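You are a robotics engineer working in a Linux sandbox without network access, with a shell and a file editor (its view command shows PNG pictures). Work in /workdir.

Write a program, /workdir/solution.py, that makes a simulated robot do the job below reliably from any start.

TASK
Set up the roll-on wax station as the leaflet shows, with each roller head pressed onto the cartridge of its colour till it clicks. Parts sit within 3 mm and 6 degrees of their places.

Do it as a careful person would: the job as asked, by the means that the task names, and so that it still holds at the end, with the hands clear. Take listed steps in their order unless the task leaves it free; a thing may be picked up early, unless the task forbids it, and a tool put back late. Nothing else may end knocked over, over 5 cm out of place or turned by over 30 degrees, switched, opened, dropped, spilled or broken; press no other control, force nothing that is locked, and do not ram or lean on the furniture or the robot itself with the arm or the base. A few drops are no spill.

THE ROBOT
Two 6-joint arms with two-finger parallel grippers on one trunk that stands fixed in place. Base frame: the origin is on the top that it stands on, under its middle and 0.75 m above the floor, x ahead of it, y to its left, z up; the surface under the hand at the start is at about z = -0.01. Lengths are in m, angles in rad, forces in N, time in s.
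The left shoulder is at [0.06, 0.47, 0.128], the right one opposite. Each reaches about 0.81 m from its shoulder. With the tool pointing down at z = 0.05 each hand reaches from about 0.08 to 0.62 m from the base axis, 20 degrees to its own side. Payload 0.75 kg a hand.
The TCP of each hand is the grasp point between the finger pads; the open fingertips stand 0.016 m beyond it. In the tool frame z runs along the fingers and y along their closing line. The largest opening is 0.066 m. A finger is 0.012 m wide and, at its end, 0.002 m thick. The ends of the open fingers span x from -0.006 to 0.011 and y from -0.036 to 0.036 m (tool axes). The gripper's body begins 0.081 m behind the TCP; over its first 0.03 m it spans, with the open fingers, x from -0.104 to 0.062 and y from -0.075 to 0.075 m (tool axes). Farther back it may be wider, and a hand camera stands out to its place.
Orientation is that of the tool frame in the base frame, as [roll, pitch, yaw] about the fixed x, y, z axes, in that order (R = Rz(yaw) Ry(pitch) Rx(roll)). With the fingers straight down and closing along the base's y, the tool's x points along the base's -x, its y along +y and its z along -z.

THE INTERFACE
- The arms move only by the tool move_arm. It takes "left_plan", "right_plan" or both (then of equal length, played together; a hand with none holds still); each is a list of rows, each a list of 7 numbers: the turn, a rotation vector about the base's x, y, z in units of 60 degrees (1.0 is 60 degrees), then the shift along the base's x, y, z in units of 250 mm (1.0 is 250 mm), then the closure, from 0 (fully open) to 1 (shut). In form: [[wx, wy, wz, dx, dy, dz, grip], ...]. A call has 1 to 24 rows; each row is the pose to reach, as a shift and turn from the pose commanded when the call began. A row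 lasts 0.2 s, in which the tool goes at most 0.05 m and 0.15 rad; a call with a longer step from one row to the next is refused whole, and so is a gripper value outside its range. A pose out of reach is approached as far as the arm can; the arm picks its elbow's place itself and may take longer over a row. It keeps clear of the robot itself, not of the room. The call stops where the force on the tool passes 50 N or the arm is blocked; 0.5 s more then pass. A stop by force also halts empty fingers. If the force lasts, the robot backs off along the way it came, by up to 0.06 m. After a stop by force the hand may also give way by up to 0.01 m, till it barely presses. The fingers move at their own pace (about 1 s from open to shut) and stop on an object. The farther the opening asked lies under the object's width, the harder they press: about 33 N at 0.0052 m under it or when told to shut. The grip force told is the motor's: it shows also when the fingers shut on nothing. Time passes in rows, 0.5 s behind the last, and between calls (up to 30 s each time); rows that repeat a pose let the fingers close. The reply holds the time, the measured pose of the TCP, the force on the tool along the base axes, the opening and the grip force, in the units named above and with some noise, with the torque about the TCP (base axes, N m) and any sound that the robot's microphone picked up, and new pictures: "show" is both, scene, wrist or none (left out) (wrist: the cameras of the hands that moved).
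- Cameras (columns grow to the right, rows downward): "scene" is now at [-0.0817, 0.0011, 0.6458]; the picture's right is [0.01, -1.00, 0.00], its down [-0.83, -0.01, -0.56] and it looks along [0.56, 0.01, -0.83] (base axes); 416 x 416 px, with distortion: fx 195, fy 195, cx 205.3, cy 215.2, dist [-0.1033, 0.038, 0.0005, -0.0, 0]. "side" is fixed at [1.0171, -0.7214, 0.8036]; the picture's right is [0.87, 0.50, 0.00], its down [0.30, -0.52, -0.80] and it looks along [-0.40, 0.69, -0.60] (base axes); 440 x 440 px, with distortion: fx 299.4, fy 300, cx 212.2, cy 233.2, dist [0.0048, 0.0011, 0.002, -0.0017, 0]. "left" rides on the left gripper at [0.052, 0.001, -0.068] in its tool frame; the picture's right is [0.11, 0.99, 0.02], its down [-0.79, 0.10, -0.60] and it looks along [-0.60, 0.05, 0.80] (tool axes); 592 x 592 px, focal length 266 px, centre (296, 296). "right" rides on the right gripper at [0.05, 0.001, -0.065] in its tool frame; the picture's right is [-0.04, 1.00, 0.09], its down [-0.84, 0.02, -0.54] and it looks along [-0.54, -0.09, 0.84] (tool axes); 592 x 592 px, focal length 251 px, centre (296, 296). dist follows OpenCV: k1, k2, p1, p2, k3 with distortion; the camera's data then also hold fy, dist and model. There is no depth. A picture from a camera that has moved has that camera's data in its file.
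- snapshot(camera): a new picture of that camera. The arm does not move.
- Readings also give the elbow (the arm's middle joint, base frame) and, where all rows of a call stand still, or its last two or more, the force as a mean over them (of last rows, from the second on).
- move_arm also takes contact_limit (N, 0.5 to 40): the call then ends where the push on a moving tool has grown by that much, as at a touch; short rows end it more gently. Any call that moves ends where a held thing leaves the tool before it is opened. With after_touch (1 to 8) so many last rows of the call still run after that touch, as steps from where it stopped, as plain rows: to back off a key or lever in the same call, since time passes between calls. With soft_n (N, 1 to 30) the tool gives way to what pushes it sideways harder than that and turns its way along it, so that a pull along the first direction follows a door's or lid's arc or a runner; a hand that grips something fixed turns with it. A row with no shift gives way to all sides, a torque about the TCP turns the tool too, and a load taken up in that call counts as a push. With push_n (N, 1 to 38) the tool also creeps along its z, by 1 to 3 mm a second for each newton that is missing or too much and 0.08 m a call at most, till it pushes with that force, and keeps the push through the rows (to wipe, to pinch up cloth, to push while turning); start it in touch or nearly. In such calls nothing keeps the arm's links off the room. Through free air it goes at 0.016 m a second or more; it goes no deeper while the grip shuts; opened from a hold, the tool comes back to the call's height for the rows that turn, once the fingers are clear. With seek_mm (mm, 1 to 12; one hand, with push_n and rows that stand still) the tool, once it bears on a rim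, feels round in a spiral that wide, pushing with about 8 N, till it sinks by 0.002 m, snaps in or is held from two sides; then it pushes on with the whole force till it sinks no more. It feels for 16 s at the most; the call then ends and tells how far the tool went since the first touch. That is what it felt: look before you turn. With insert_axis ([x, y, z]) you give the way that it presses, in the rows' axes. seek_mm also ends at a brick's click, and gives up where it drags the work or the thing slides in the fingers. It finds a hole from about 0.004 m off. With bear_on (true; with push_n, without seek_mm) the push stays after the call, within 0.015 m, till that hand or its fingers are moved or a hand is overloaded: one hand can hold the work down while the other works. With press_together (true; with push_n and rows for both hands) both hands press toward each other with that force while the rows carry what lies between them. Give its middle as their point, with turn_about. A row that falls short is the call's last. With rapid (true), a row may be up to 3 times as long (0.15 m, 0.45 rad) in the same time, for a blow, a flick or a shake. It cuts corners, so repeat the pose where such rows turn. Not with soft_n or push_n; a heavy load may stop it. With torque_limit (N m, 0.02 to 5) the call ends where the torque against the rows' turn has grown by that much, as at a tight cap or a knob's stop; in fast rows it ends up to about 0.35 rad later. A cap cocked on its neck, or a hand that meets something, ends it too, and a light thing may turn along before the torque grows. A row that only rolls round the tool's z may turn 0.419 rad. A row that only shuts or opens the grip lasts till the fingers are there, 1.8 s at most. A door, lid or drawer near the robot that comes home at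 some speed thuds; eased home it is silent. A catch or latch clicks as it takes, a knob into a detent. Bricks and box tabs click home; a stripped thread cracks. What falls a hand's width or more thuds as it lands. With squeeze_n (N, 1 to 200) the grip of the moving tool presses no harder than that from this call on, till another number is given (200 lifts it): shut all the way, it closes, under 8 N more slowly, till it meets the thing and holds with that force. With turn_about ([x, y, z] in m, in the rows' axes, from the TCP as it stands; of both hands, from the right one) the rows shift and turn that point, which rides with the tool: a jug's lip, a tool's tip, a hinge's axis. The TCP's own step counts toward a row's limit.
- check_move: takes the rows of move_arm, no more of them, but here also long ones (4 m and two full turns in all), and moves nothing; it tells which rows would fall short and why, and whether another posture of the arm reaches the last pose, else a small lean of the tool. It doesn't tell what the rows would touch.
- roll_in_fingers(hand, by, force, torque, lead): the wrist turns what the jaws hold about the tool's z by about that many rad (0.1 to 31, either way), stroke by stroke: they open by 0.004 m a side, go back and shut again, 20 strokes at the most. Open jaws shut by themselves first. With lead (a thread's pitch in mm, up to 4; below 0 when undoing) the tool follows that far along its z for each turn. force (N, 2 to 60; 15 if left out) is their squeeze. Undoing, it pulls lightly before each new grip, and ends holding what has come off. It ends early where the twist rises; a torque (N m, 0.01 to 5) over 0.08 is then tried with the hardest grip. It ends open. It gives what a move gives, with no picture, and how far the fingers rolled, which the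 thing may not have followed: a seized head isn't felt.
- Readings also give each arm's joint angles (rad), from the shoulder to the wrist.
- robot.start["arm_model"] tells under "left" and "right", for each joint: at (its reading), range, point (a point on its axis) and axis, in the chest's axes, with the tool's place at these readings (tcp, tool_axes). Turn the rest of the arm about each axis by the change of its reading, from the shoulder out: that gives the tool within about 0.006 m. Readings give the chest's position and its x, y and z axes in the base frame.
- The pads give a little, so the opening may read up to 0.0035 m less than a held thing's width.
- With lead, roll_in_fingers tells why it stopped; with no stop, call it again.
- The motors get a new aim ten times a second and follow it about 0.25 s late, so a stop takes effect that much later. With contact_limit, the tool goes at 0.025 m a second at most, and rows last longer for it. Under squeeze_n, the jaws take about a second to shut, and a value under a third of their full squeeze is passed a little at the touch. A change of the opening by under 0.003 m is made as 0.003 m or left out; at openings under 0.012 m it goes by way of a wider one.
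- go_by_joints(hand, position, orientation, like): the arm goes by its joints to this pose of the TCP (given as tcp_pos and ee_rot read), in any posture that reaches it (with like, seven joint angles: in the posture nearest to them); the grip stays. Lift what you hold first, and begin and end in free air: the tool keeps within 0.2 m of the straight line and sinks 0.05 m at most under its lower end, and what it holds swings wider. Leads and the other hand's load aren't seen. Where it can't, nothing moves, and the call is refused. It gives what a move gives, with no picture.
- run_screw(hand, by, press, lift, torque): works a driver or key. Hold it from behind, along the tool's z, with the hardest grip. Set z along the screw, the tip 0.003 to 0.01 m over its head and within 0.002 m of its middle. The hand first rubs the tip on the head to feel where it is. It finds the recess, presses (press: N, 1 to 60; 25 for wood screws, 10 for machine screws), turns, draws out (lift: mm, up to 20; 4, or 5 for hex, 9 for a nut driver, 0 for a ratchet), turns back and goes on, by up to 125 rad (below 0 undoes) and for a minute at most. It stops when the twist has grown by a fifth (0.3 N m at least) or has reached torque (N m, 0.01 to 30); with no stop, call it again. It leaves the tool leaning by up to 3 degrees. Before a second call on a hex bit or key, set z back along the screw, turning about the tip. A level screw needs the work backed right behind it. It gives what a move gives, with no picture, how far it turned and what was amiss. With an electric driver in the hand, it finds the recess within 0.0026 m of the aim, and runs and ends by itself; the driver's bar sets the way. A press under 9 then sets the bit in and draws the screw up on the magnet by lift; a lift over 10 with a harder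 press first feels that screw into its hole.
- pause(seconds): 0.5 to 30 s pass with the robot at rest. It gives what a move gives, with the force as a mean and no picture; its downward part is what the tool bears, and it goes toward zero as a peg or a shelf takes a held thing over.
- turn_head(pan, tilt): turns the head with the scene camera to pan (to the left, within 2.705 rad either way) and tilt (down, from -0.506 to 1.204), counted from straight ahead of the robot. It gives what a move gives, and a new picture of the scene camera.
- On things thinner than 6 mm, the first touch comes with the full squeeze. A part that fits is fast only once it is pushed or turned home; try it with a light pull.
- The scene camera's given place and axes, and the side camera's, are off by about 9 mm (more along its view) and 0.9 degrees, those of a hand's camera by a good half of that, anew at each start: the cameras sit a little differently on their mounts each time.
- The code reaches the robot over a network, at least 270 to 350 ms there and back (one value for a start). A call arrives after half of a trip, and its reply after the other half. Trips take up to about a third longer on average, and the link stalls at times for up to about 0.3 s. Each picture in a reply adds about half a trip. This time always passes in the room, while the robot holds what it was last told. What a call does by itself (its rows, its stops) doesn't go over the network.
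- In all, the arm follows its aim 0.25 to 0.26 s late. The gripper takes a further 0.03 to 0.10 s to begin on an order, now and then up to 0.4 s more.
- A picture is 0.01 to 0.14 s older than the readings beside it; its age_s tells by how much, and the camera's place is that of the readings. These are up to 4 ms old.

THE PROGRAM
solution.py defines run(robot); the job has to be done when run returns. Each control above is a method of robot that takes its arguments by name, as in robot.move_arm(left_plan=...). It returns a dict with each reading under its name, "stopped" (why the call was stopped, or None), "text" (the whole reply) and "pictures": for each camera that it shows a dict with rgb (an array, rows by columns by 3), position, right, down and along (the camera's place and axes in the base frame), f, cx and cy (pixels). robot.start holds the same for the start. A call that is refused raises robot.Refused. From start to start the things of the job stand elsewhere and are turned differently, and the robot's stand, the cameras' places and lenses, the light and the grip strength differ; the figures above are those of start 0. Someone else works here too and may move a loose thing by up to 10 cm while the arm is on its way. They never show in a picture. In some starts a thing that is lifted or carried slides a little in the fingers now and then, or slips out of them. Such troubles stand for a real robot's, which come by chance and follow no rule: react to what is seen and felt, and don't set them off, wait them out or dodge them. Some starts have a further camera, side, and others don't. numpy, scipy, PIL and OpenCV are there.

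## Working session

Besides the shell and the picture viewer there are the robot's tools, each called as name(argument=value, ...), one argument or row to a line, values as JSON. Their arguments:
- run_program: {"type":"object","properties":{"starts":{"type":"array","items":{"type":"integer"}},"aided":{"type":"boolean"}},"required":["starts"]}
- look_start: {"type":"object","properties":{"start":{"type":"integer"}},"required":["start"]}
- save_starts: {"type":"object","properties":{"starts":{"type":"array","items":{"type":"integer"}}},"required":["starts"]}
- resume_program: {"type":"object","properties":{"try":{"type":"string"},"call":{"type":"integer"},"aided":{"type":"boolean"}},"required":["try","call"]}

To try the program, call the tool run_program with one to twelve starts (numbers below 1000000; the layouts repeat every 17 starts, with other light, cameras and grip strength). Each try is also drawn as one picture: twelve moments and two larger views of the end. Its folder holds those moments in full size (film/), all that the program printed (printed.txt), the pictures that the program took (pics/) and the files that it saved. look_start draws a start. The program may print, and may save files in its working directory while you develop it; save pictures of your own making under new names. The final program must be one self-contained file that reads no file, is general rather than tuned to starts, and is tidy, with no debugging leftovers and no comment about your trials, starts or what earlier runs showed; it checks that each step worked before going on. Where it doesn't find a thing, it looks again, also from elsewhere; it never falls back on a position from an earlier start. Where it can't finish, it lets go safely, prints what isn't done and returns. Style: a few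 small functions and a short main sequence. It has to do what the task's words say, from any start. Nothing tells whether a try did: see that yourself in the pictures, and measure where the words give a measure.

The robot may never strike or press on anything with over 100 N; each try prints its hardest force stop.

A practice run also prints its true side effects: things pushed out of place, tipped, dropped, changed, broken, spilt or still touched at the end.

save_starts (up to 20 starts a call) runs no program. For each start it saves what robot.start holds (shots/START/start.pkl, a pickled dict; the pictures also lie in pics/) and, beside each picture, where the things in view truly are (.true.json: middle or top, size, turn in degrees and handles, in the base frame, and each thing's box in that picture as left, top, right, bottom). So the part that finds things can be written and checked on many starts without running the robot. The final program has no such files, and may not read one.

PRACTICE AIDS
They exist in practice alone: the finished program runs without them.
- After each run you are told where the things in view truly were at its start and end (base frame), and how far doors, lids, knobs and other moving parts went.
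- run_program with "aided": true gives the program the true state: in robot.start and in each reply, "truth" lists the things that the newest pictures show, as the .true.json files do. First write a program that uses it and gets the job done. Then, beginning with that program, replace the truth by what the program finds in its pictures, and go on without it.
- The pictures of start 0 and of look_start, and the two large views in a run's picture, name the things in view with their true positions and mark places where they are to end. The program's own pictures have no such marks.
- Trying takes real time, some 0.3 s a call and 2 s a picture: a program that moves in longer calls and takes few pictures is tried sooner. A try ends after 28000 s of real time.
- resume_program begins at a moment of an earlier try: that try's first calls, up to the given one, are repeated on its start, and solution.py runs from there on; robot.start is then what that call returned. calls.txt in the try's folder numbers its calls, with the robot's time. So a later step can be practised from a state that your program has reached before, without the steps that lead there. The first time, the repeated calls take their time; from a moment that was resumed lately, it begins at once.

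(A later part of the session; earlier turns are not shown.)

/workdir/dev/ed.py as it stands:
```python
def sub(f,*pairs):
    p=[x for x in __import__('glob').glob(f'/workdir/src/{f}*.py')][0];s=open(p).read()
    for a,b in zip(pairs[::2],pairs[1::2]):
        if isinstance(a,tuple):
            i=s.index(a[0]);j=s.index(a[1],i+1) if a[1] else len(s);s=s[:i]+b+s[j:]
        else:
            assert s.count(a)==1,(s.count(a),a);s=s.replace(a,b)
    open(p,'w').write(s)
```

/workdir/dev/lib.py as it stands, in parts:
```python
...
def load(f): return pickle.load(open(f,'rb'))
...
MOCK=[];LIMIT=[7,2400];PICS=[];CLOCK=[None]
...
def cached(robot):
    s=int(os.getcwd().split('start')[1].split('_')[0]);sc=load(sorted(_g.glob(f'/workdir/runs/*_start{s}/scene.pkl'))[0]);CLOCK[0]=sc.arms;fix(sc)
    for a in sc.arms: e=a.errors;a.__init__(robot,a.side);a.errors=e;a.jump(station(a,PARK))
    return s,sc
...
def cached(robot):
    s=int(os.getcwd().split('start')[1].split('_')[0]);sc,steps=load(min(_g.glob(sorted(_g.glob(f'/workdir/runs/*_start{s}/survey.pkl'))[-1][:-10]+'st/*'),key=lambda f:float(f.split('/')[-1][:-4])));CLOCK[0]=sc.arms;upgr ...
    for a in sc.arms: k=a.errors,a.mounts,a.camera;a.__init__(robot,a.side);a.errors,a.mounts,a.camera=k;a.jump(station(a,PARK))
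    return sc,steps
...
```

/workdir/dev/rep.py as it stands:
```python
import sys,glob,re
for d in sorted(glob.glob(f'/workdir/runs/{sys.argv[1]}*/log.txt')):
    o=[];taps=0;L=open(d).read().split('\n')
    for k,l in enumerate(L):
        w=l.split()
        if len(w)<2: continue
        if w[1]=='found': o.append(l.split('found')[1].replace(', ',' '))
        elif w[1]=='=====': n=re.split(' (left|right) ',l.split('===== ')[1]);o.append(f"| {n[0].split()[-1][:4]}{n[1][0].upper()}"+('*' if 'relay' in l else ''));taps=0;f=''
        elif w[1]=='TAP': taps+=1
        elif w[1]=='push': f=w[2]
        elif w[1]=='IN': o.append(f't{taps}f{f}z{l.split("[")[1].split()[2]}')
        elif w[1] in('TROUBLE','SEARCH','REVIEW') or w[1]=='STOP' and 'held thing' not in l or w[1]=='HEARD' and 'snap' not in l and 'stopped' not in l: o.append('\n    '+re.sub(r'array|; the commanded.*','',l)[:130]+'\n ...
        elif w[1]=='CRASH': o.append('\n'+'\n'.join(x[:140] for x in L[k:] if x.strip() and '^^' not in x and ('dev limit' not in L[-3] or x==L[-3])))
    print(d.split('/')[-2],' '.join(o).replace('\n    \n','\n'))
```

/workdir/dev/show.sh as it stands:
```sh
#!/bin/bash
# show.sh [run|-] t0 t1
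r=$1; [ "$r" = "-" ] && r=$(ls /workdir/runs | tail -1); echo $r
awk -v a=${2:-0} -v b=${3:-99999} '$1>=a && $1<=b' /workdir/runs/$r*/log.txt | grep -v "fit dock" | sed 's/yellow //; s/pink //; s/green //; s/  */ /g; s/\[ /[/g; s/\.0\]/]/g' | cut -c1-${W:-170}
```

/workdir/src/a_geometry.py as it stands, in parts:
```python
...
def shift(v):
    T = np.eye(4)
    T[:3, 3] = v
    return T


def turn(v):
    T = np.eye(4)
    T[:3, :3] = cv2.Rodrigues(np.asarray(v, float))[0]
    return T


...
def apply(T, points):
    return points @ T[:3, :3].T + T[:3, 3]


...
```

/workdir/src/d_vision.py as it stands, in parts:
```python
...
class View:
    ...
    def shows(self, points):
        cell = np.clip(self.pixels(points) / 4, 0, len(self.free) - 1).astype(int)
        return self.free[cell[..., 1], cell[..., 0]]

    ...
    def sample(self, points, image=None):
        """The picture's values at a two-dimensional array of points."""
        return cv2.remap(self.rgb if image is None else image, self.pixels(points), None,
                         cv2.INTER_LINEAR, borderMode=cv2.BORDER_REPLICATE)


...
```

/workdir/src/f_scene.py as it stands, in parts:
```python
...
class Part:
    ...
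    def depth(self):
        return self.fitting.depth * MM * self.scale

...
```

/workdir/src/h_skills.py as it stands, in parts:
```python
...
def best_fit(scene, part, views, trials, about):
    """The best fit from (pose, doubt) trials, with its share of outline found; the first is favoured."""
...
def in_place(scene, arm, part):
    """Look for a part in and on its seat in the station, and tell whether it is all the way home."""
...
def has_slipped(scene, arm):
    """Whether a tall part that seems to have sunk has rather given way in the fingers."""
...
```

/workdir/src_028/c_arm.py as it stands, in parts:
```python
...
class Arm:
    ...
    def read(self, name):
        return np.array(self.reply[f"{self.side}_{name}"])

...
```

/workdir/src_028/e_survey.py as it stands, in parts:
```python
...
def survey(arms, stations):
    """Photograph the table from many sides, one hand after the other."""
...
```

View /workdir/v/m.png

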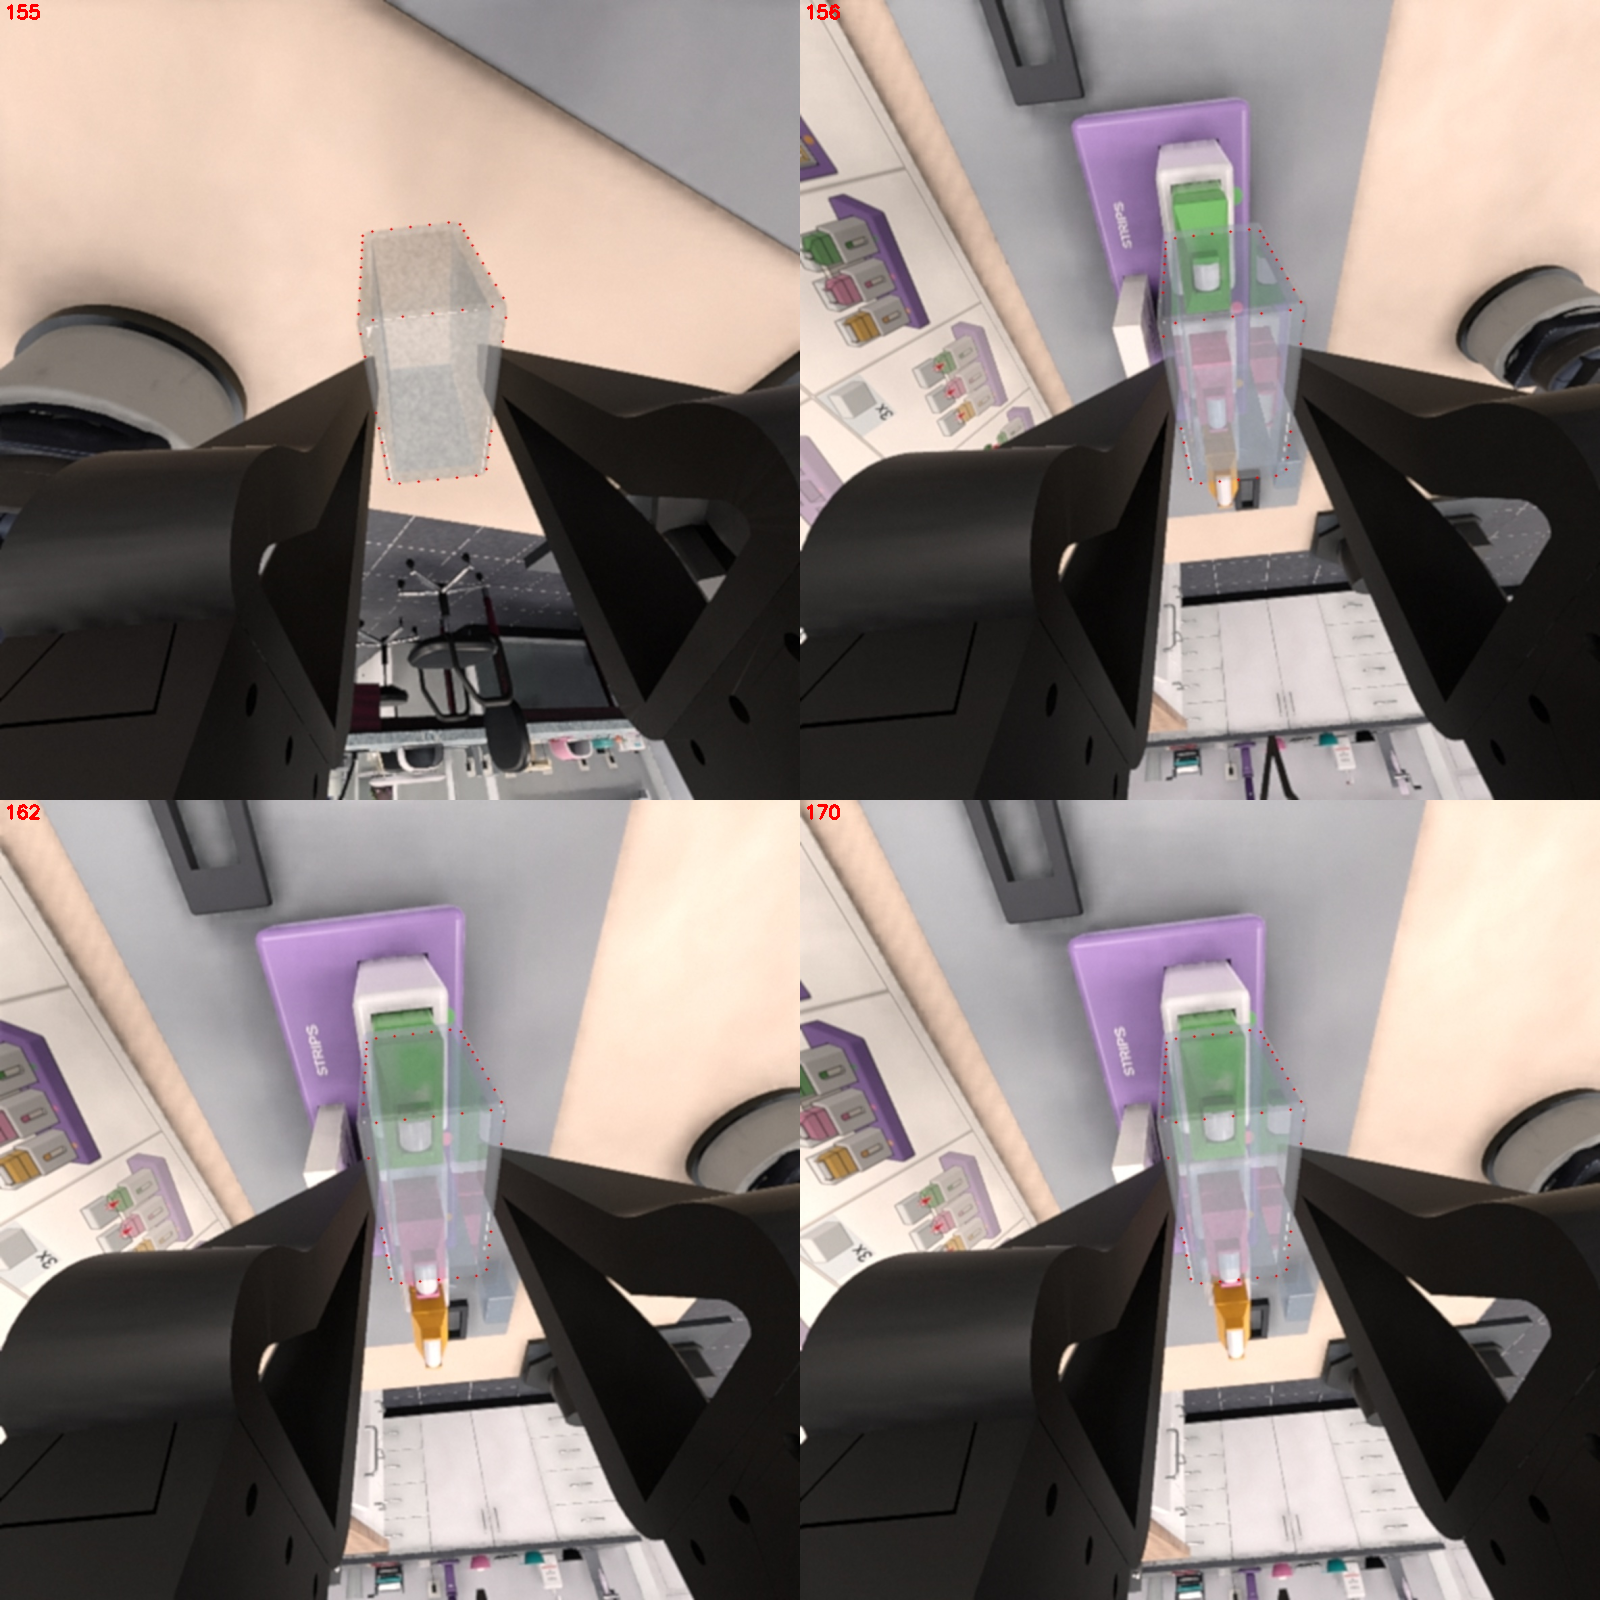

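```bash
cd /workdir && cat > dev/jumps.py <<'E'
import re,glob,sys,numpy as np
for f in sorted(sum((glob.glob(f'/workdir/runs/{r}_*/log.txt') for r in sys.argv[1:]),[])):
    L=open(f).read().split('\n')
    for i,l in enumerate(L):
        m=re.match(r'(\d+) +hand (.*?) \[(.*?)\] (\S+) (\S+) (\d+) (#\d+)',l)
        if m:
            v=np.array(m[3].split(),float)
            if np.linalg.norm(v[:3])>1.3 or np.linalg.norm(v[3:])>2:
                prev=L[i-1].split()[1]
                if prev not in('push',): print(f.split('/')[3][:3]+'_'+f.split('/')[3][9:],m[1],m[2].split()[-1],v[[0,2,4]],m[4],m[5],m[7],prev)
E
python3 dev/jumps.py 029 030 031 032 033 034 035; cat dev/ih5.py
```

```text
035_51 233 warmer [3.4  5.1  0.04] 0.44 0.71 #12 gripped
035_51 381 warmer [4.5 5.8 3.1] 0.46 0.76 #30 hand
035_51 540 cartridge [-0.05  6.2   2.4 ] 0.65 0.70 #53 hand
035_51 911 cartridge [-0.71  1.4   0.38] 0.70 0.70 #87 gripped
035_51 1027 head [1.2  0.11 6.3 ] 0.65 0.68 #103 gripped
035_51 1558 cover [-3.2  4.1 -4. ] 0.48 0.59 #172 gripped
035_51 1642 cover [-0.48 -1.6  -1.7 ] 0.62 0.65 #179 hand
035_52 1080 head [2.1 4.8 2.6] 0.40 0.66 #114 hand
035_52 1618 cover [1.9  4.3  0.17] 0.66 0.75 #189 hand
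035_54 469 cartridge [-0.21  3.1   1.2 ] 0.68 0.70 #42 TAP
035_54 1001 cover [ 0.07 -0.12  2.9 ] 0.75 0.77 #148 TAP
035_54 1133 cover [-0.35  2.   -0.4 ] 0.66 0.69 #168 gripped
035_55 595 cartridge [-13.3  12.1  -0.8] 0.58 0.60 #59 gripped
035_55 604 cartridge [  5.2   3.5 -14.1] 0.55 0.61 #60 hand
035_55 615 cartridge [ 0.7  0.8 -4. ] 0.68 0.69 #63 down
035_55 1151 warmer [-10.9  -9.    9.8] 0.45 0.69 #115 down
035_55 1173 warmer [-0.97 -1.3  -0.81] 0.71 0.71 #117 TROUBLE
035_55 1367 warmer [ 0.11 -1.1   7.6 ] 0.48 0.69 #148 down
035_55 1391 warmer [-9.9 -7.8 12.5] 0.39 0.66 #152 down
035_55 1395 warmer [-1.1  -0.03  8.6 ] 0.34 0.65 #153 TAP
035_55 1405 warmer [13.8  7.1 12.7] 0.37 0.61 #155 down
035_56 737 cartridge [-0.04  0.16 -3.  ] 0.66 0.66 #72 hand
035_56 1405 cover [-1.7   2.   -0.81] 0.71 0.73 #156 hand
035_56 1634 cover [ 1.4  -0.84  0.64] 0.64 0.69 #219 TROUBLE
035_56 1668 cover [ 2.   -1.8  -0.72] 0.73 0.74 #223 gripped
import pickle,numpy as np,itertools,sys
R=pickle.load(open(f'/tmp/ihc{sys.argv[1]}.pkl','rb'));K=['carton','warmer','cartridge','head','cover']
bad=lambda r:(r[...,4]>1.5)|(r[...,5]>2.5)|(r[...,6]>3)
def ev(f):
    o=np.zeros((5,3),int)
    for kind,k,_,broad,c in R: o[K.index(kind),k]+=bad(c[f(c)])*(broad or kind not in('head','cover'))
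    return o
print('n',ev(lambda c:0).tolist(),'oracle',ev(lambda c:bad(c).argmin()).tolist());out=[]
for add,bonus,pen in itertools.product((0,3,8,15),(.02,.04,.06,.09),(0,.001,.002,.004,.008)):
    o=ev(lambda c:(c[:,0]/(c[:,1]+add+1e-9)+bonus*(np.arange(len(c))==0)-pen*np.hypot(c[:,2],c[:,3])).argmax());out.append(((o@[6,2,1]).sum(),add,bonus,pen,o.tolist()))
for x in sorted(out)[:10]: print(x)
```

```bash
cd /workdir && cp -r src src_035 && cd dev && python3 - <<'E'
from ed import sub
sub('h_',
('    perches = [shift(Z * height)','    pose, share = best_fit(scene, part, views, trials, home @'),
'''    straight = [(shift(Z * height), part.depth() - height) for height in np.arange(0, part.depth() + 0.004, 0.005)]
    leaning = [(shift(Z * part.depth()) @ turn(axis * lean * DEG) @ shift(-Z * sunk), 0)
               for axis in (X, Y) for lean in (-33, -21, -10, 10, 21, 33) for sunk in (0, 0.01)]
    trials = [(home, GUIDED)] + [(home @ foot @ perch @ inv(foot), GUIDED if sunk > 0.02 else (4, 4, 5, 6, 6, 5))
                                 for perch, sunk in straight + leaning]
''',
'''STEADY = (0.7, 0.7, 0.4, 0.15, 0.15, 0.7)        # mm and degrees by which a thing at rest may seem to move
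''','''# By how many mm and degrees a thing may seem to be off: when it is at rest, and when its seat guides it.
STEADY, GUIDED = (0.7, 0.7, 0.4, 0.15, 0.15, 0.7), (1.5, 1.5, 2, 0.4, 0.4, 2)
''',
'(0.7, 0.5, 0.7, 0.5, 1, 0.4), 0.06)]','(0.7, 0.5, 0.7, 0.5, 1, 0.4), 0.1 if part.kind == "cover" else 0.06)]',
'if progress > 1.5 * MM and height - progress > 4 * MM and has_slipped(scene, arm):','if progress > 1.5 * MM and height > part.depth() - 9 * MM and has_slipped(scene, arm):')
sub('f_','aside < (5 if deep else 2) * MM','aside < (12 if deep else 2) * MM')
E
cat > dev_place.py <<'E'
# replay the judging part of in_place on saved views
import sys,glob
from lib import *
import lib
MOCK.append(1)
out=[]
lib.LOG=lambda *a,**k: out.append(a)
for f in sorted(sum((glob.glob(f'/workdir/runs/{r}*/place_*.pkl') for r in sys.argv[2:]),[])):
    sc,views,part=load(f)
    if part.kind not in sys.argv[1]: continue
    lib.look=lambda *a,**k: views
    lib.track=lambda *a,**k: None
    ok=lib.in_place(sc,None,part)
    print(f[14:],part.kind,ok,np.round(out[-1][2],1),out[-1][3])
E
mv dev_place.py place.py; OMP_NUM_THREADS=1 python3 place.py cartridge 035
```

```text
035_start51/place_505.pkl cartridge True [0.5 0.3 0.3 0.  0.  0.2] 0.81
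035_start51/place_583.pkl cartridge False [-1.3 -0.  52.3  0.4 -2.2  0.1] 0.66
035_start51/place_661.pkl cartridge False [-0.   0.2  4.8 -0.   0.  -0.2] 0.59
035_start51/place_720.pkl cartridge False [ 0.2 -0.4  0.2 -0.   0.  -0.8] 0.48
035_start51/place_751.pkl cartridge True [ 0.1 -0.1  1.3  0.  -0.   0.1] 0.79
035_start51/place_977.pkl cartridge True [ 0.1  1.   0.9 -0.  -0.   0.2] 0.83
035_start52/place_1051.pkl cartridge True [ 0.  -0.1  0.2  0.  -0.1 -1. ] 0.72
035_start52/place_524.pkl cartridge False [ 0.5  0.6 25.9 -0.1 -0.1  0.6] 0.77
035_start52/place_599.pkl cartridge True [ 0.   0.2  0.5 -0.  -0.   0. ] 0.75
035_start52/place_694.pkl cartridge False [ 0.1  0.2 36.1 -0.2  0.1 -0.7] 0.77
035_start52/place_769.pkl cartridge True [ 0.2  0.1  1.4 -0.1 -0.   0.1] 0.84
035_start52/place_980.pkl cartridge False [ 0.5 -0.4 65.4  0.8  0.5 -0. ] 0.79
035_start53/place_546.pkl cartridge True [ 0.3  0.7  0.7  0.  -0.1  0.3] 0.77
035_start53/place_654.pkl cartridge True [ 0.5 -0.2  0.6 -0.1  0.  -0. ] 0.7
035_start53/place_762.pkl cartridge True [ 0.1  1.3  0.6 -0.   0.   0.5] 0.75
035_start54/place_518.pkl cartridge True [-0.1 -0.1  1.1 -0.  -0.  -0.1] 0.77
035_start54/place_611.pkl cartridge True [ 0.1  0.3  0.3  0.  -0.  -0.6] 0.82
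035_start54/place_698.pkl cartridge True [ 0.5  0.6  0.4 -0.1  0.   0.1] 0.8
035_start55/place_560.pkl cartridge True [-0.4 -0.   0.7 -0.2 -0.  -0.3] 0.82
035_start55/place_686.pkl cartridge False [-0.6 -0.  10.4  0.  -0.   1. ] 0.2
035_start56/place_550.pkl cartridge True [ 0.2 -0.1  1.1 -0.1  0.   0.3] 0.84
035_start56/place_680.pkl cartridge True [ 0.3  0.2  0.8 -0.   0.   0.3] 0.76
035_start56/place_921.pkl cartridge True [-0.2  0.3  0.   0.1  0.  -0.3] 0.75
```

run_program(
  starts=[57,58,60,61,62,63],
)

```text
start 57: the program ran to its end; ended at 1393 s after 709 calls; force stops 0; side effects: none; picture: runs/036_start57/film.png
truly, at the start (base frame, m): wax strip carton middle [0.293, 0.255, 0.051], turned 89.0 degrees; roll-on warmer middle [0.382, 0.309, 0.051], turned 129.0 degrees; honey wax cartridge middle [0.34, -0.355, 0.056], turned -84.0 degrees; roller cover middle [0.32, 0.153, 0.03], turned 81.0 degrees; roll-on warmer middle [0.399, 0.252, 0.051], turned -150.0 degrees; rose wax cartridge middle [0.443, -0.073, 0.056], turned 100.0 degrees; roller cover middle [0.25, 0.158, 0.03], turned -91.0 degrees; roll-on warmer middle [0.382, 0.135, 0.051], turned -1.0 degrees; aloe wax cartridge middle [0.451, -0.322, 0.056], turned 88.0 degrees; roller cover middle [0.136, -0.101, 0.023], turned 140.0 degrees; wide roller head middle [0.264, -0.491, 0.007], turned -8.0 degrees; medium roller head middle [0.297, -0.379, 0.02], turned 86.0 degrees; narrow roller head middle [0.311, -0.239, 0.02], turned 89.0 degrees; wax warmer dock middle [0.345, -0.067, 0.023], turned -91.0 degrees; wax kit board middle [0.345, -0.067, 0.007], turned -91.0 degrees; wax station leaflet middle [0.61, -0.065, 0.129], turned -91.0 degrees
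truly, at the end (base frame, m): wax strip carton middle [0.378, -0.067, 0.066], turned 89.0 degrees; roll-on warmer middle [0.33, -0.067, 0.066], turned 89.0 degrees; honey wax cartridge middle [0.331, 0.013, 0.085], turned -91.0 degrees; roller cover middle [0.331, 0.013, 0.139], turned 89.0 degrees; roll-on warmer middle [0.331, 0.013, 0.066], turned 89.0 degrees; rose wax cartridge middle [0.33, -0.068, 0.085], turned 90.0 degrees; roller cover middle [0.33, -0.068, 0.139], turned -90.0 degrees; roll-on warmer middle [0.329, -0.147, 0.066], turned -91.0 degrees; aloe wax cartridge middle [0.328, -0.147, 0.085], turned 90.0 degrees; roller cover middle [0.329, -0.148, 0.139], turned 90.0 degrees; wide roller head middle [0.331, 0.013, 0.145], turned 88.0 degrees; medium roller head middle [0.33, -0.068, 0.145], turned 90.0 degrees; narrow roller head middle [0.329, -0.147, 0.145], turned 90.0 degrees
The wax station is set up.

start 58: the program ran to its end; ended at 1357 s after 944 calls; force stops 0; side effects: none; picture: runs/036_start58/film.png
truly, at the start (base frame, m): wax strip carton middle [0.324, 0.302, 0.05], turned 88.0 degrees; roll-on warmer middle [0.528, 0.253, 0.05], turned 101.0 degrees; honey wax cartridge middle [0.492, -0.431, 0.055], turned 95.0 degrees; roller cover middle [0.361, 0.189, 0.029], turned -91.0 degrees; roll-on warmer middle [0.446, 0.278, 0.05], turned 57.0 degrees; rose wax cartridge middle [0.485, -0.229, 0.055], turned -127.0 degrees; roller cover middle [0.262, 0.355, 0.029], turned -14.0 degrees; roll-on warmer middle [0.514, 0.05, 0.05], turned 87.0 degrees; aloe wax cartridge middle [0.492, -0.356, 0.055], turned -145.0 degrees; roller cover middle [0.147, 0.062, 0.021], turned -171.0 degrees;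 wide roller head middle [0.317, -0.306, 0.017], turned 88.0 degrees; medium roller head middle [0.322, -0.231, 0.017], turned -87.0 degrees; narrow roller head middle [0.323, -0.381, 0.017], turned -108.0 degrees; wax warmer dock middle [0.374, -0.038, 0.021], turned -92.0 degrees; wax kit board middle [0.374, -0.038, 0.004], turned -92.0 degrees; wax station leaflet middle [0.643, -0.046, 0.126], turned -92.0 degrees
truly, at the end (base frame, m): wax strip carton middle [0.409, -0.04, 0.066], turned 88.0 degrees; roll-on warmer middle [0.357, -0.038, 0.066], turned 88.0 degrees; honey wax cartridge middle [0.359, 0.047, 0.086], turned 88.0 degrees; roller cover middle [0.356, -0.037, 0.142], turned -92.0 degrees; roll-on warmer middle [0.355, -0.122, 0.066], turned -92.0 degrees; rose wax cartridge middle [0.357, -0.037, 0.086], turned -92.0 degrees; roller cover middle [0.359, 0.048, 0.142], turned -92.0 degrees; roll-on warmer middle [0.359, 0.046, 0.066], turned 88.0 degrees; aloe wax cartridge middle [0.355, -0.122, 0.086], turned -91.0 degrees; roller cover middle [0.355, -0.122, 0.142], turned 89.0 degrees; wide roller head middle [0.359, 0.047, 0.149], turned 88.0 degrees; medium roller head middle [0.357, -0.037, 0.149], turned -92.0 degrees; narrow roller head middle [0.355, -0.122, 0.149], turned 89.0 degrees
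The wax station is set up.

start 60: the program ran to its end; ended at 1447 s after 710 calls; force stops 0; side effects: none; picture: runs/036_start60/film.png
truly, at the start (base frame, m): wax strip carton middle [0.334, 0.295, 0.05], turned 87.0 degrees; roll-on warmer middle [0.525, 0.317, 0.05], turned -89.0 degrees; honey wax cartridge middle [0.474, -0.124, 0.055], turned -98.0 degrees; roller cover middle [0.348, 0.189, 0.03], turned -4.0 degrees; roll-on warmer middle [0.42, 0.289, 0.05], turned 169.0 degrees; rose wax cartridge middle [0.376, -0.269, 0.055], turned 168.0 degrees; roller cover middle [0.288, 0.201, 0.03], turned -93.0 degrees; roll-on warmer middle [0.505, 0.093, 0.05], turned 38.0 degrees; aloe wax cartridge middle [0.492, -0.32, 0.055], turned 38.0 degrees; roller cover middle [0.214, -0.047, 0.022], turned 85.0 degrees; wide roller head middle [0.213, -0.454, 0.007], turned 102.0 degrees; medium roller head middle [0.319, -0.199, 0.019], turned 87.0 degrees; narrow roller head middle [0.33, -0.338, 0.019], turned 94.0 degrees; wax warmer dock middle [0.374, -0.026, 0.022], turned -93.0 degrees; wax kit board middle [0.374, -0.026, 0.007], turned -93.0 degrees; wax station leaflet middle [0.646, -0.031, 0.129], turned -92.0 degrees
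truly, at the end (base frame, m): wax strip carton middle [0.407, -0.029, 0.065], turned 87.0 degrees; roll-on warmer middle [0.355, -0.105, 0.065], turned -93.0 degrees; honey wax cartridge middle [0.363, 0.053, 0.084], turned -93.0 degrees; roller cover middle [0.358, -0.027, 0.137], turned 87.0 degrees; roll-on warmer middle [0.358, -0.026, 0.065], turned 87.0 degrees; rose wax cartridge middle [0.358, -0.027, 0.084], turned -93.0 degrees; roller cover middle [0.363, 0.052, 0.137], turned -93.0 degrees; roll-on warmer middle [0.363, 0.053, 0.065], turned -93.0 degrees; aloe wax cartridge middle [0.355, -0.106, 0.084], turned 87.0 degrees; roller cover middle [0.355, -0.106, 0.137], turned 87.0 degrees; wide roller head middle [0.363, 0.052, 0.143], turned 87.0 degrees; medium roller head middle [0.358, -0.027, 0.143], turned -93.0 degrees; narrow roller head middle [0.355, -0.106, 0.143], turned 87.0 degrees
The wax station is set up.

start 61: the program ran to its end; ended at 1573 s after 708 calls; force stops 0; side effects: none; picture: runs/036_start61/film.png
truly, at the start (base frame, m): wax strip carton middle [0.301, 0.286, 0.047], turned 92.0 degrees; roll-on warmer middle [0.36, 0.343, 0.047], turned 129.0 degrees; honey wax cartridge middle [0.393, -0.44, 0.052], turned -103.0 degrees; roller cover middle [0.339, 0.189, 0.026], turned 145.0 degrees; roll-on warmer middle [0.496, 0.36, 0.047], turned 94.0 degrees; rose wax cartridge middle [0.475, -0.108, 0.052], turned 157.0 degrees; roller cover middle [0.26, 0.181, 0.026], turned -88.0 degrees; roll-on warmer middle [0.478, 0.06, 0.047], turned 68.0 degrees; aloe wax cartridge middle [0.606, -0.4, 0.002], turned 66.0 degrees; roller cover middle [0.197, -0.06, 0.022], turned -43.0 degrees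; wide roller head middle [0.344, -0.33, 0.014], turned -81.0 degrees; medium roller head middle [0.338, -0.405, 0.014], turned -84.0 degrees; narrow roller head middle [0.344, -0.242, 0.014], turned -80.0 degrees; wax warmer dock middle [0.371, -0.052, 0.018], turned -88.0 degrees; wax kit board middle [0.371, -0.052, 0.001], turned -88.0 degrees; wax station leaflet middle [0.645, -0.058, 0.123], turned -89.0 degrees
truly, at the end (base frame, m): wax strip carton middle [0.405, -0.051, 0.063], turned -88.0 degrees; roll-on warmer middle [0.355, -0.052, 0.063], turned 92.0 degrees; honey wax cartridge middle [0.352, 0.031, 0.084], turned -88.0 degrees; roller cover middle [0.353, 0.031, 0.14], turned 92.0 degrees; roll-on warmer middle [0.352, 0.032, 0.063], turned 92.0 degrees; rose wax cartridge middle [0.354, -0.051, 0.084], turned -88.0 degrees; roller cover middle [0.354, -0.051, 0.14], turned 92.0 degrees; roll-on warmer middle [0.358, -0.137, 0.063], turned 92.0 degrees; aloe wax cartridge middle [0.358, -0.137, 0.084], turned -88.0 degrees; roller cover middle [0.358, -0.138, 0.14], turned -88.0 degrees; wide roller head middle [0.352, 0.031, 0.147], turned -88.0 degrees; medium roller head middle [0.354, -0.051, 0.147], turned -89.0 degrees; narrow roller head middle [0.358, -0.137, 0.147], turned -88.0 degrees
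The green cartridge: it tipped in the fingers when it was pushed.
The wax station is set up.

start 62: the program ran to its end; ended at 1836 s after 864 calls; force stops 0; side effects: none; picture: runs/036_start62/film.png
truly, at the start (base frame, m): wax strip carton middle [0.33, 0.296, 0.045], turned 84.0 degrees; roll-on warmer middle [0.504, 0.228, 0.045], turned -176.0 degrees; honey wax cartridge middle [0.451, -0.329, 0.05], turned -74.0 degrees; roller cover middle [0.351, 0.185, 0.024], turned -96.0 degrees; roll-on warmer middle [0.611, 0.314, 0.008], turned -95.0 degrees; rose wax cartridge middle [0.523, -0.139, 0.037], turned 84.0 degrees; roller cover middle [0.278, 0.201, 0.024], turned -96.0 degrees; roll-on warmer middle [0.469, -0.032, 0.045], turned -110.0 degrees; aloe wax cartridge middle [0.388, -0.478, 0.042], turned 82.0 degrees; roller cover middle [0.137, -0.071, 0.017], turned -168.0 degrees; wide roller head middle [0.297, -0.202, 0.014], turned -102.0 degrees; medium roller head middle [0.212, -0.457, 0.001], turned -139.0 degrees; narrow roller head middle [0.288, -0.301, 0.014], turned -92.0 degrees; wax warmer dock middle [0.355, -0.035, 0.017], turned -96.0 degrees; wax kit board middle [0.355, -0.035, 0.001], turned -96.0 degrees; wax station leaflet middle [0.623, -0.062, 0.123], turned -96.0 degrees
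truly, at the end (base frame, m): wax strip carton middle [0.388, -0.039, 0.06], turned 84.0 degrees; roll-on warmer middle [0.34, -0.034, 0.06], turned 84.0 degrees; honey wax cartridge middle [0.347, 0.047, 0.08], turned -96.0 degrees; roller cover middle [0.339, -0.034, 0.134], turned -96.0 degrees; roll-on warmer middle [0.347, 0.048, 0.06], turned 84.0 degrees; rose wax cartridge middle [0.339, -0.034, 0.081], turned -96.0 degrees; roller cover middle [0.347, 0.047, 0.134], turned -96.0 degrees; roll-on warmer middle [0.332, -0.115, 0.06], turned -96.0 degrees; aloe wax cartridge middle [0.332, -0.115, 0.081], turned -96.0 degrees; roller cover middle [0.332, -0.115, 0.134], turned -95.0 degrees; wide roller head middle [0.347, 0.047, 0.141], turned -95.0 degrees; medium roller head middle [0.339, -0.035, 0.141], turned 84.0 degrees; narrow roller head middle [0.331, -0.115, 0.141], turned 85.0 degrees
The yellow cartridge: it has not come home in its place.
The cover: it tipped in the fingers when it was pushed.
The wax station is set up.

start 63: the program ran to its end; ended at 1721 s after 1053 calls; force stops 0; side effects: none; picture: runs/036_start63/film.png
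truly, at the start (base frame, m): wax strip carton middle [0.3, 0.308, 0.052], turned 90.0 degrees; roll-on warmer middle [0.522, 0.303, 0.051], turned -52.0 degrees; honey wax cartridge middle [0.477, -0.3, 0.057], turned 139.0 degrees; roller cover middle [0.328, 0.151, 0.03], turned 147.0 degrees; roll-on warmer middle [0.497, 0.207, 0.052], turned -147.0 degrees; rose wax cartridge middle [0.359, -0.286, 0.057], turned -93.0 degrees; roller cover middle [0.303, 0.402, 0.027], turned 47.0 degrees; roll-on warmer middle [0.445, 0.14, 0.052], turned 54.0 degrees; aloe wax cartridge middle [0.477, -0.231, 0.057], turned -101.0 degrees; roller cover middle [0.151, 0.025, 0.022], turned -44.0 degrees; wide roller head middle [0.308, -0.319, 0.019], turned -91.0 degrees; medium roller head middle [0.283, -0.47, 0.011], turned -105.0 degrees; narrow roller head middle [0.317, -0.23, 0.019], turned -91.0 degrees; wax warmer dock middle [0.357, -0.036, 0.022], turned -90.0 degrees; wax kit board middle [0.357, -0.036, 0.005], turned -90.0 degrees
truly, at the end (base frame, m): wax strip carton middle [0.393, -0.037, 0.068], turned 90.0 degrees; roll-on warmer middle [0.34, -0.122, 0.068], turned -91.0 degrees; honey wax cartridge middle [0.341, 0.049, 0.089], turned 90.0 degrees; roller cover middle [0.34, 0.049, 0.146], turned 90.0 degrees; roll-on warmer middle [0.341, 0.049, 0.068], turned 90.0 degrees; rose wax cartridge middle [0.34, -0.036, 0.089], turned -90.0 degrees; roller cover middle [0.339, -0.037, 0.146], turned -90.0 degrees; roll-on warmer middle [0.34, -0.036, 0.068], turned 90.0 degrees; aloe wax cartridge middle [0.339, -0.122, 0.089], turned -91.0 degrees; roller cover middle [0.339, -0.122, 0.146], turned -91.0 degrees; wide roller head middle [0.341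, 0.049, 0.152], turned -90.0 degrees; medium roller head middle [0.34, -0.036, 0.152], turned -91.0 degrees; narrow roller head middle [0.339, -0.122, 0.152], turned 89.0 degrees
The yellow cartridge: it has not come home in its place.
The pink head: it is not in sight.
The wax station is set up.
```

```bash
cd /workdir; python3 dev/rep.py 036 | cut -c1-420
```

```text
036_start57  [82 75 72 70 81 69 86 80 72 86 86 75 75] | cartL t1f4z0.51 | warmL t1f11z0.46 | warmL t1f11z0.35 | warmL t1f11z0.43 | cartR t1f10z0.66 | cartR t1f15z0.47 | cartR t1f10z0.71 | headR* | headL* | headL t3f31z0.97 | headR t3f23z0.76 | headR t3f27z0.75 | coveR t1f5z0.32 | coveR t1f5z0.46 | coveL t3f5z0.91
036_start58  [74 71 70 72 82 74 87 87 77 82 85 79 74] | cartL t1f4z0.26 | warmL t3f11z0.31 | warmL t1f11z0.58 | warmL t1f7z0.6 | cartR t1f22z0.29 | cartR t2f21z0.62 | cartR t1f23z0.37 | headR t3f23z1.6 | headR t3f27z1.0 | headR t3f27z1.0 | coveR t3f5z0.38 | coveL t1f5z0.3 | coveL t2f5z0.33
036_start60  [82 72 78 72 89 74 85 82 76 84 82 70 70] | cartL t1f4z0.11 | warmL t1f11z0.32 | warmL t1f11z0.53 | warmL t1f7z0.64 | cartR t2f43z1.9 | cartR t2f42z1.2 | cartR t2f39z0.94 | headR* | headL t3f23z0.68 | headR t3f23z0.86 | headR t3f23z0.77 | coveR t3f5z0.62 | coveL t3f5z-0.26 | coveL t2f5z0.41
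036_start61  [82 70 77 73 81 74 86 86 82 88 80 79 74] | cartL t1f4z0.14 | warmR t1f7z0.27 | warmL t1f12z0.75 | warmL t1f11z0.65 | cartR t5f27z1.5 | cartR t1f31z0.56 | cartR* | cartR* | cartR 
    906 TROUBLE green cartridge it tipped in the fingers when it was pushed
    | cartR t1f15z-0.08 | headR t4f23z1.9 | headR t2f23z1.1 | headR t2f23z0.86 | coveR t2f5z-0.07 | coveL t1f5z0.2 | coveL t2f5z-0.44
036_start62  [83 71 74 69 83 75 83 83 80 83 84 78 78] | cartL t1f3z-0.04 | warmR t1f7z0.38 | warmL t1f11z0.36 | warmL* | warmL* | warmL t1f11z0.97 | cartR t1f24z73.7 
    654 TROUBLE yellow cartridge it has not come home in its place
    | cartL t0f38z0.09 | cartR* | cartR* | cartR t1f42z0.86 | cartR t1f39z0.3 | headR t2f3z0.93 | headR* | headR* | headR t5fz1.5 | headR t2f3z1.3 | coveR 
    1535 TROUBLE cover it tipped in the fingers when it was pushed
    | coveR t1f5z0.34 | coveL t3f5z0.09 | coveL t3f5z0.43
036_start63  [70 61 77 0 73 66 86 76 85 87 86 76 78] | cartL t1f4z-0.11 | warmL t1f7z0.31 | warmL t1f11z0.41 | warmL t1f11z0.67 | cartR t2f34z71.6 
    528 TROUBLE yellow cartridge it has not come home in its place
    | cartL t0f36z0.49 | cartR t2f38z0.53 | cartR t1f35z0.61 | headR t3f23z0.87 
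    921 TROUBLE pink head it is not in sight
    928 SEARCH TABLE
    | headR* | headR* | headR t3f31z1.2 | headR t3f23z0.88 | coveR t1f5z0.32 | coveL t2f5z-0.07 | coveL t1f5z-0.07
```

```bash
cd /workdir && W=110 dev/show.sh 036_start61 870 906 | grep -v "over \[\|settled\|down \["; W=110 dev/show.sh 036_start62 595 654 | grep -v "over \[\|settled\|down \["; W=110 dev/show.sh 036_start63 480 528 | grep -v "over \[\|settled\|down \["; W=110 dev/show.sh 036_start62 1490 1560 | grep -v " over \[\|settled\|down \["
```

```text
036_start61
881 hand cartridge [-0.78 -0.03 1.6 -0.08 -11.7 0.01] 0.59 0.63 161 #87
881 track warmer [0.37 -0.3 0.02 0.01 0.01 0.1] [11.5] [21] #89
893 hand cartridge [0.04 -0 -0.07 -0.04 -0.15 -0.01] 0.74 0.74 81 #90
893 TAP cartridge 0 [0 0] [0.42 -0.28 -6.4 -0.09 -0.04 0.28] [2.7 1.9 0.4] droop 0.0 0.0227 33.3
896 push 3 [2.2 -0.59 76.4 -0.19 -0.56 0.15] [0 -1.2 8.8] [0 0]
897 push 7 [1.3 -0.06 76.0 -0.09 -0.39 0.18] [1.0 -0.9 11.2] [0.07 -0.26]
899 push 11 [-0.29 -0.25 75.8 -0.09 -0.16 0.17] [1.8 0 15.3] [0.08 -0.27]
901 push 15 [-3.4 -0.3 74.3 -0 0.25 0.1] [1.4 -0.9 18.8] [0.08 -0.27]
902 push 16 [-5.5 -0.07 72.2 0.15 0.54 -0] [-0.6 -5.2 17.5] [0.14 1.2]
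902 hand cartridge [-0.31 -0.11 -2.9 0.37 20.9 -0.23] 0.58 0.69 121 #91
906 hand cartridge [-0.05 0.02 0.03 -0.01 -0.03 -0.09] 0.84 0.84 41 #92
906 PUSHED 80.88043182591822 20.124033294106507
906 TROUBLE cartridge it tipped in the fingers when it was pushed
036_start62
596 at grip [-0.3 0.18 1.2 -0.11 -0.08 -0.04]
598 gripped 0.0218 0.0228 33.3 [-0.12 0.3 0.42 -0.11 -0.07 0.14]
600 hand cartridge [0.01 0.14 0.15 0.15 -0.17 -0.01] 0.79 0.79 81 #49
606 hand cartridge [-0 0.07 -0.07 0.04 0.28 -0.09] 0.79 0.79 81 #50
606 track warmer [-0.09 0.26 0.07 -0.01 -0.01 0.01] [38.3] [39] #52
615 hand cartridge [-0.11 -0.06 0.28 0.04 -0.58 -0.08] 0.75 0.75 81 #53
615 TAP cartridge 0 [0 0] [0.76 0.19 -3.6 -0.03 0.08 -0.13] [1.8 3.3 0.1] droop 0.0 0.0218 32.8
618 push 3 [-1.3 0.86 76.3 -0.02 0.71 -0.19] [-0.8 1.1 9.4] [0 0]
619 push 7 [-0.31 0.27 76.3 -0.12 0.48 -0.15] [-0.1 1.7 8.4] [0 0]
621 push 11 [-0.1 0.12 76.3 -0.22 0.42 -0.1] [3.1 4.5 14.6] [0 0]
623 push 15 [1.1 -0.48 75.9 -0.28 0.18 0.03] [1.1 2.4 17.1] [0 0]
624 push 19 [3.1 -0.97 75.4 -0.48 -0.22 0.01] [1.5 2.6 20.1] [0.18 0.4]
626 push 20 [3.5 -0.93 75.2 -0.54 -0.62 -0.01] [-1.1 -2.6 18.4] [0.59 1.7]
628 push 22 [3.5 -0.94 75.2 -0.53 -0.62 -0] [0 -0.5 20.9] [0.89 2.8]
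629 push 24 [3.6 -1.3 73.6 -0.74 -1.0 0.2] [-2.1 -4.7 20.7] [1.2 3.9]
629 hand cartridge [-1.6 -0.53 1.1 0.23 -1.6 -0.37] 0.69 0.71 81 #54
632 hand cartridge [0.03 0.03 0.04 0.08 -0.04 0.03] 0.76 0.76 81 #55
632 PUSHED 73.46047858390587 0.8238546150363951
654 track warmer [0.2 0.09 0.15 0 -0.01 0.15] [27.2 47.1 41.9] [36.0 52.0 48] #57
654 fit cartridge [2.4 0.16 73.7 -0.13 1.1 0.14] 0.37 0.72 [47.0 53.2 57] #58
654 IN PLACE cartridge [1.4 0.04 73.7 -0.13 1.1 0.14] 0.72
654 TROUBLE cartridge it has not come home in its place
036_start63
482 hand cartridge [-0.02 0.04 0.11 0.09 -0.3 -0.05] 0.74 0.74 81 #43
482 TAP cartridge 1 [-0 0] [-0.7 -0.11 -3.4 -0.2 -0.03 0] [3.6 3.7 -0.8] droop 0.0 0.0232 33.2
485 push 3 [0.41 0.38 80.2 -0.15 -0.55 -0] [-0.5 0.4 7.2] [0 0]
486 push 7 [0.37 0.5 80.2 -0.07 -0.43 0.11] [-1.1 -1.2 8.1] [0 0]
488 push 11 [0.28 0.71 80.1 -0.07 -0.43 0.11] [0.1 0.2 12.2] [0 0]
490 push 15 [0.27 1.1 80.0 0.12 -0.31 0.22] [0.6 2.1 15] [0 0]
491 push 19 [0.13 1.2 80.0 0.12 -0.25 0.23] [5.1 7.1 22.3] [0 0]
493 push 23 [-0.19 1.4 79.9 0.16 -0.13 0.2] [2.0 4.6 23.8] [0 0]
494 push 27 [-1.1 1.4 79.8 0.15 -0 0.2] [5.0 8.2 28] [0 0]
496 push 31 [-3.4 2.3 78.6 0.36 0.42 0.46] [6.1 8.0 29.9] [0.21 0.29]
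498 push 32 [-5.0 2.7 78.2 0.42 0.82 0.63] [0.1 -1.0 25.3] [0.85 1.5]
499 push 34 [-5.7 2.9 71.3 0.9 1.7 0.64] [-0.7 -0.8 25.9] [1.7 3.4]
499 hand cartridge [-0.98 -0.05 0.4 0.43 -3.3 -0.64] 0.61 0.69 121 #44
502 hand cartridge [0.07 0.06 0 0.08 -0.04 -0.03] 0.75 0.75 81 #45
502 PUSHED 71.62163070802774 1.5521994551789406
528 track warmer [0.27 0.36 0.09 -0.01 -0.01 -0.11] [41.6 38.7 35.4] [59.0 42.0 38] #47
528 fit cartridge [2.7 0.49 71.6 -0.27 1.3 -0.33] 0.37 0.75 [60.0 57.0 78] #48
528 IN PLACE cartridge [1.5 0.23 71.6 -0.27 1.3 -0.33] 0.75
528 TROUBLE cartridge it has not come home in its place
036_start62
1490 hand cover [-0.2 -0.2 0.36 -0.1 0.2 0.02] 0.84 0.84 41 #165
1500 hand cover [-0.08 -0.1 0.05 -0.1 -0.03 -0.06] 0.79 0.79 81 #166
1500 track warmer [0.47 0.42 0.02 -0.01 0.02 -0.15] [7.4] [8] #168
1509 TAP cover 0 [0 0] [2.4 -0.36 -2.3 -0.25 -0.3 0.16] [0.9 0.5 6.9] droop 0.0 0.0288 15.8
1511 hand cover [-0.56 0.12 -0.2 0.14 -0.59 0.01] 0.79 0.79 81 #169
1511 track warmer [0.45 0.4 0.02 -0.01 0.02 -0.15] [8.8] [10] #171
1519 TAP cover 1 [-0 0] [2.8 -0.94 0.35 -0.49 -0.74 0.35] [0.2 -0.7 8.6] droop 0.0 0.0288 16.8
1520 hand cover [-0.08 -0.03 -0 -0.04 -0.36 0.03] 0.82 0.82 41 #172
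1520 track warmer [0.41 0.25 0.01 -0.01 0.01 -0.12] [7.9] [9] #174
1528 TAP cover 2 [0 -0] [3.4 0.41 -4.2 -0.4 -0.54 0.35] [1.8 3.0 5.4] droop 0.0 0.0288 16.4
1530 push 3 [0.57 -0.13 22.0 -0.14 0.24 0.11] [0.1 0.4 3.5] [0 0]
1532 push 3 [1.2 -0.32 21.6 -0.52 -0.41 -0] [0.4 -1.1 13.6] [0 0]
1533 push 5 [1.1 -0.34 21.5 -0.53 -0.29 -0.01] [-2.4 -3.0 5.7] [0.02 -0.09]
1535 hand cover [2.7 0.41 -2.0 0.07 -8.3 0.09] 0.59 0.65 121 #175
1535 PUSHED 24.44812110111301 7.944430936755234
1535 TROUBLE cover it tipped in the fingers when it was pushed
1557 hand cover [-0.15 -0.06 0.12 0 -0.36 -0.05] 0.85 0.85 41 #176
```

```bash
cd /workdir/dev && cat > leaf.py <<'E'
import sys,glob
from lib import *
ims=[]
for d in sorted(sum((glob.glob(f'/workdir/runs/{r}_*') for r in sys.argv[1:]),[])):
    arms,views,m,_=load(d+'/survey.pkl');sc=load(d+'/scene.pkl')
    c=apply(inv(sc.table),sc.leaflet);top=c[c[:,2]>0.1];bot=c[c[:,2]<0.1]
    b=np.array([bot[bot[:,0]*s>0][bot[bot[:,0]*s>0][:,1].argmin()] for s in(-1,1)]);t=np.array([top[top[:,0]*s>0].mean(0) for s in(-1,1)])
    u,v=np.meshgrid(np.linspace(0,1,800),np.linspace(0,1,260));u=u[...,None];v=v[...,None]
    P=apply(sc.table,(1-v)*((1-u)*t[0]+u*t[1])+v*((1-u)*b[0]+u*b[1]))
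    w=np.array([vw.shows(P)/norm(P-vw.eye,axis=-1) for vw in views]);S=np.array([vw.sample(P) for vw in views])
    im=np.take_along_axis(S,w.argmax(0)[None,...,None],0)[0][...,::-1].copy();cv2.putText(im,d[-2:],(4,18),0,.6,(0,0,255),2);ims.append(im)
cv2.imwrite('/workdir/v/m.png',np.vstack([np.hstack(ims[i:i+2]) for i in range(0,len(ims)-1,2)]))
E
OMP_NUM_THREADS=1 python3 leaf.py 035 036
```

```text
(no output)
```

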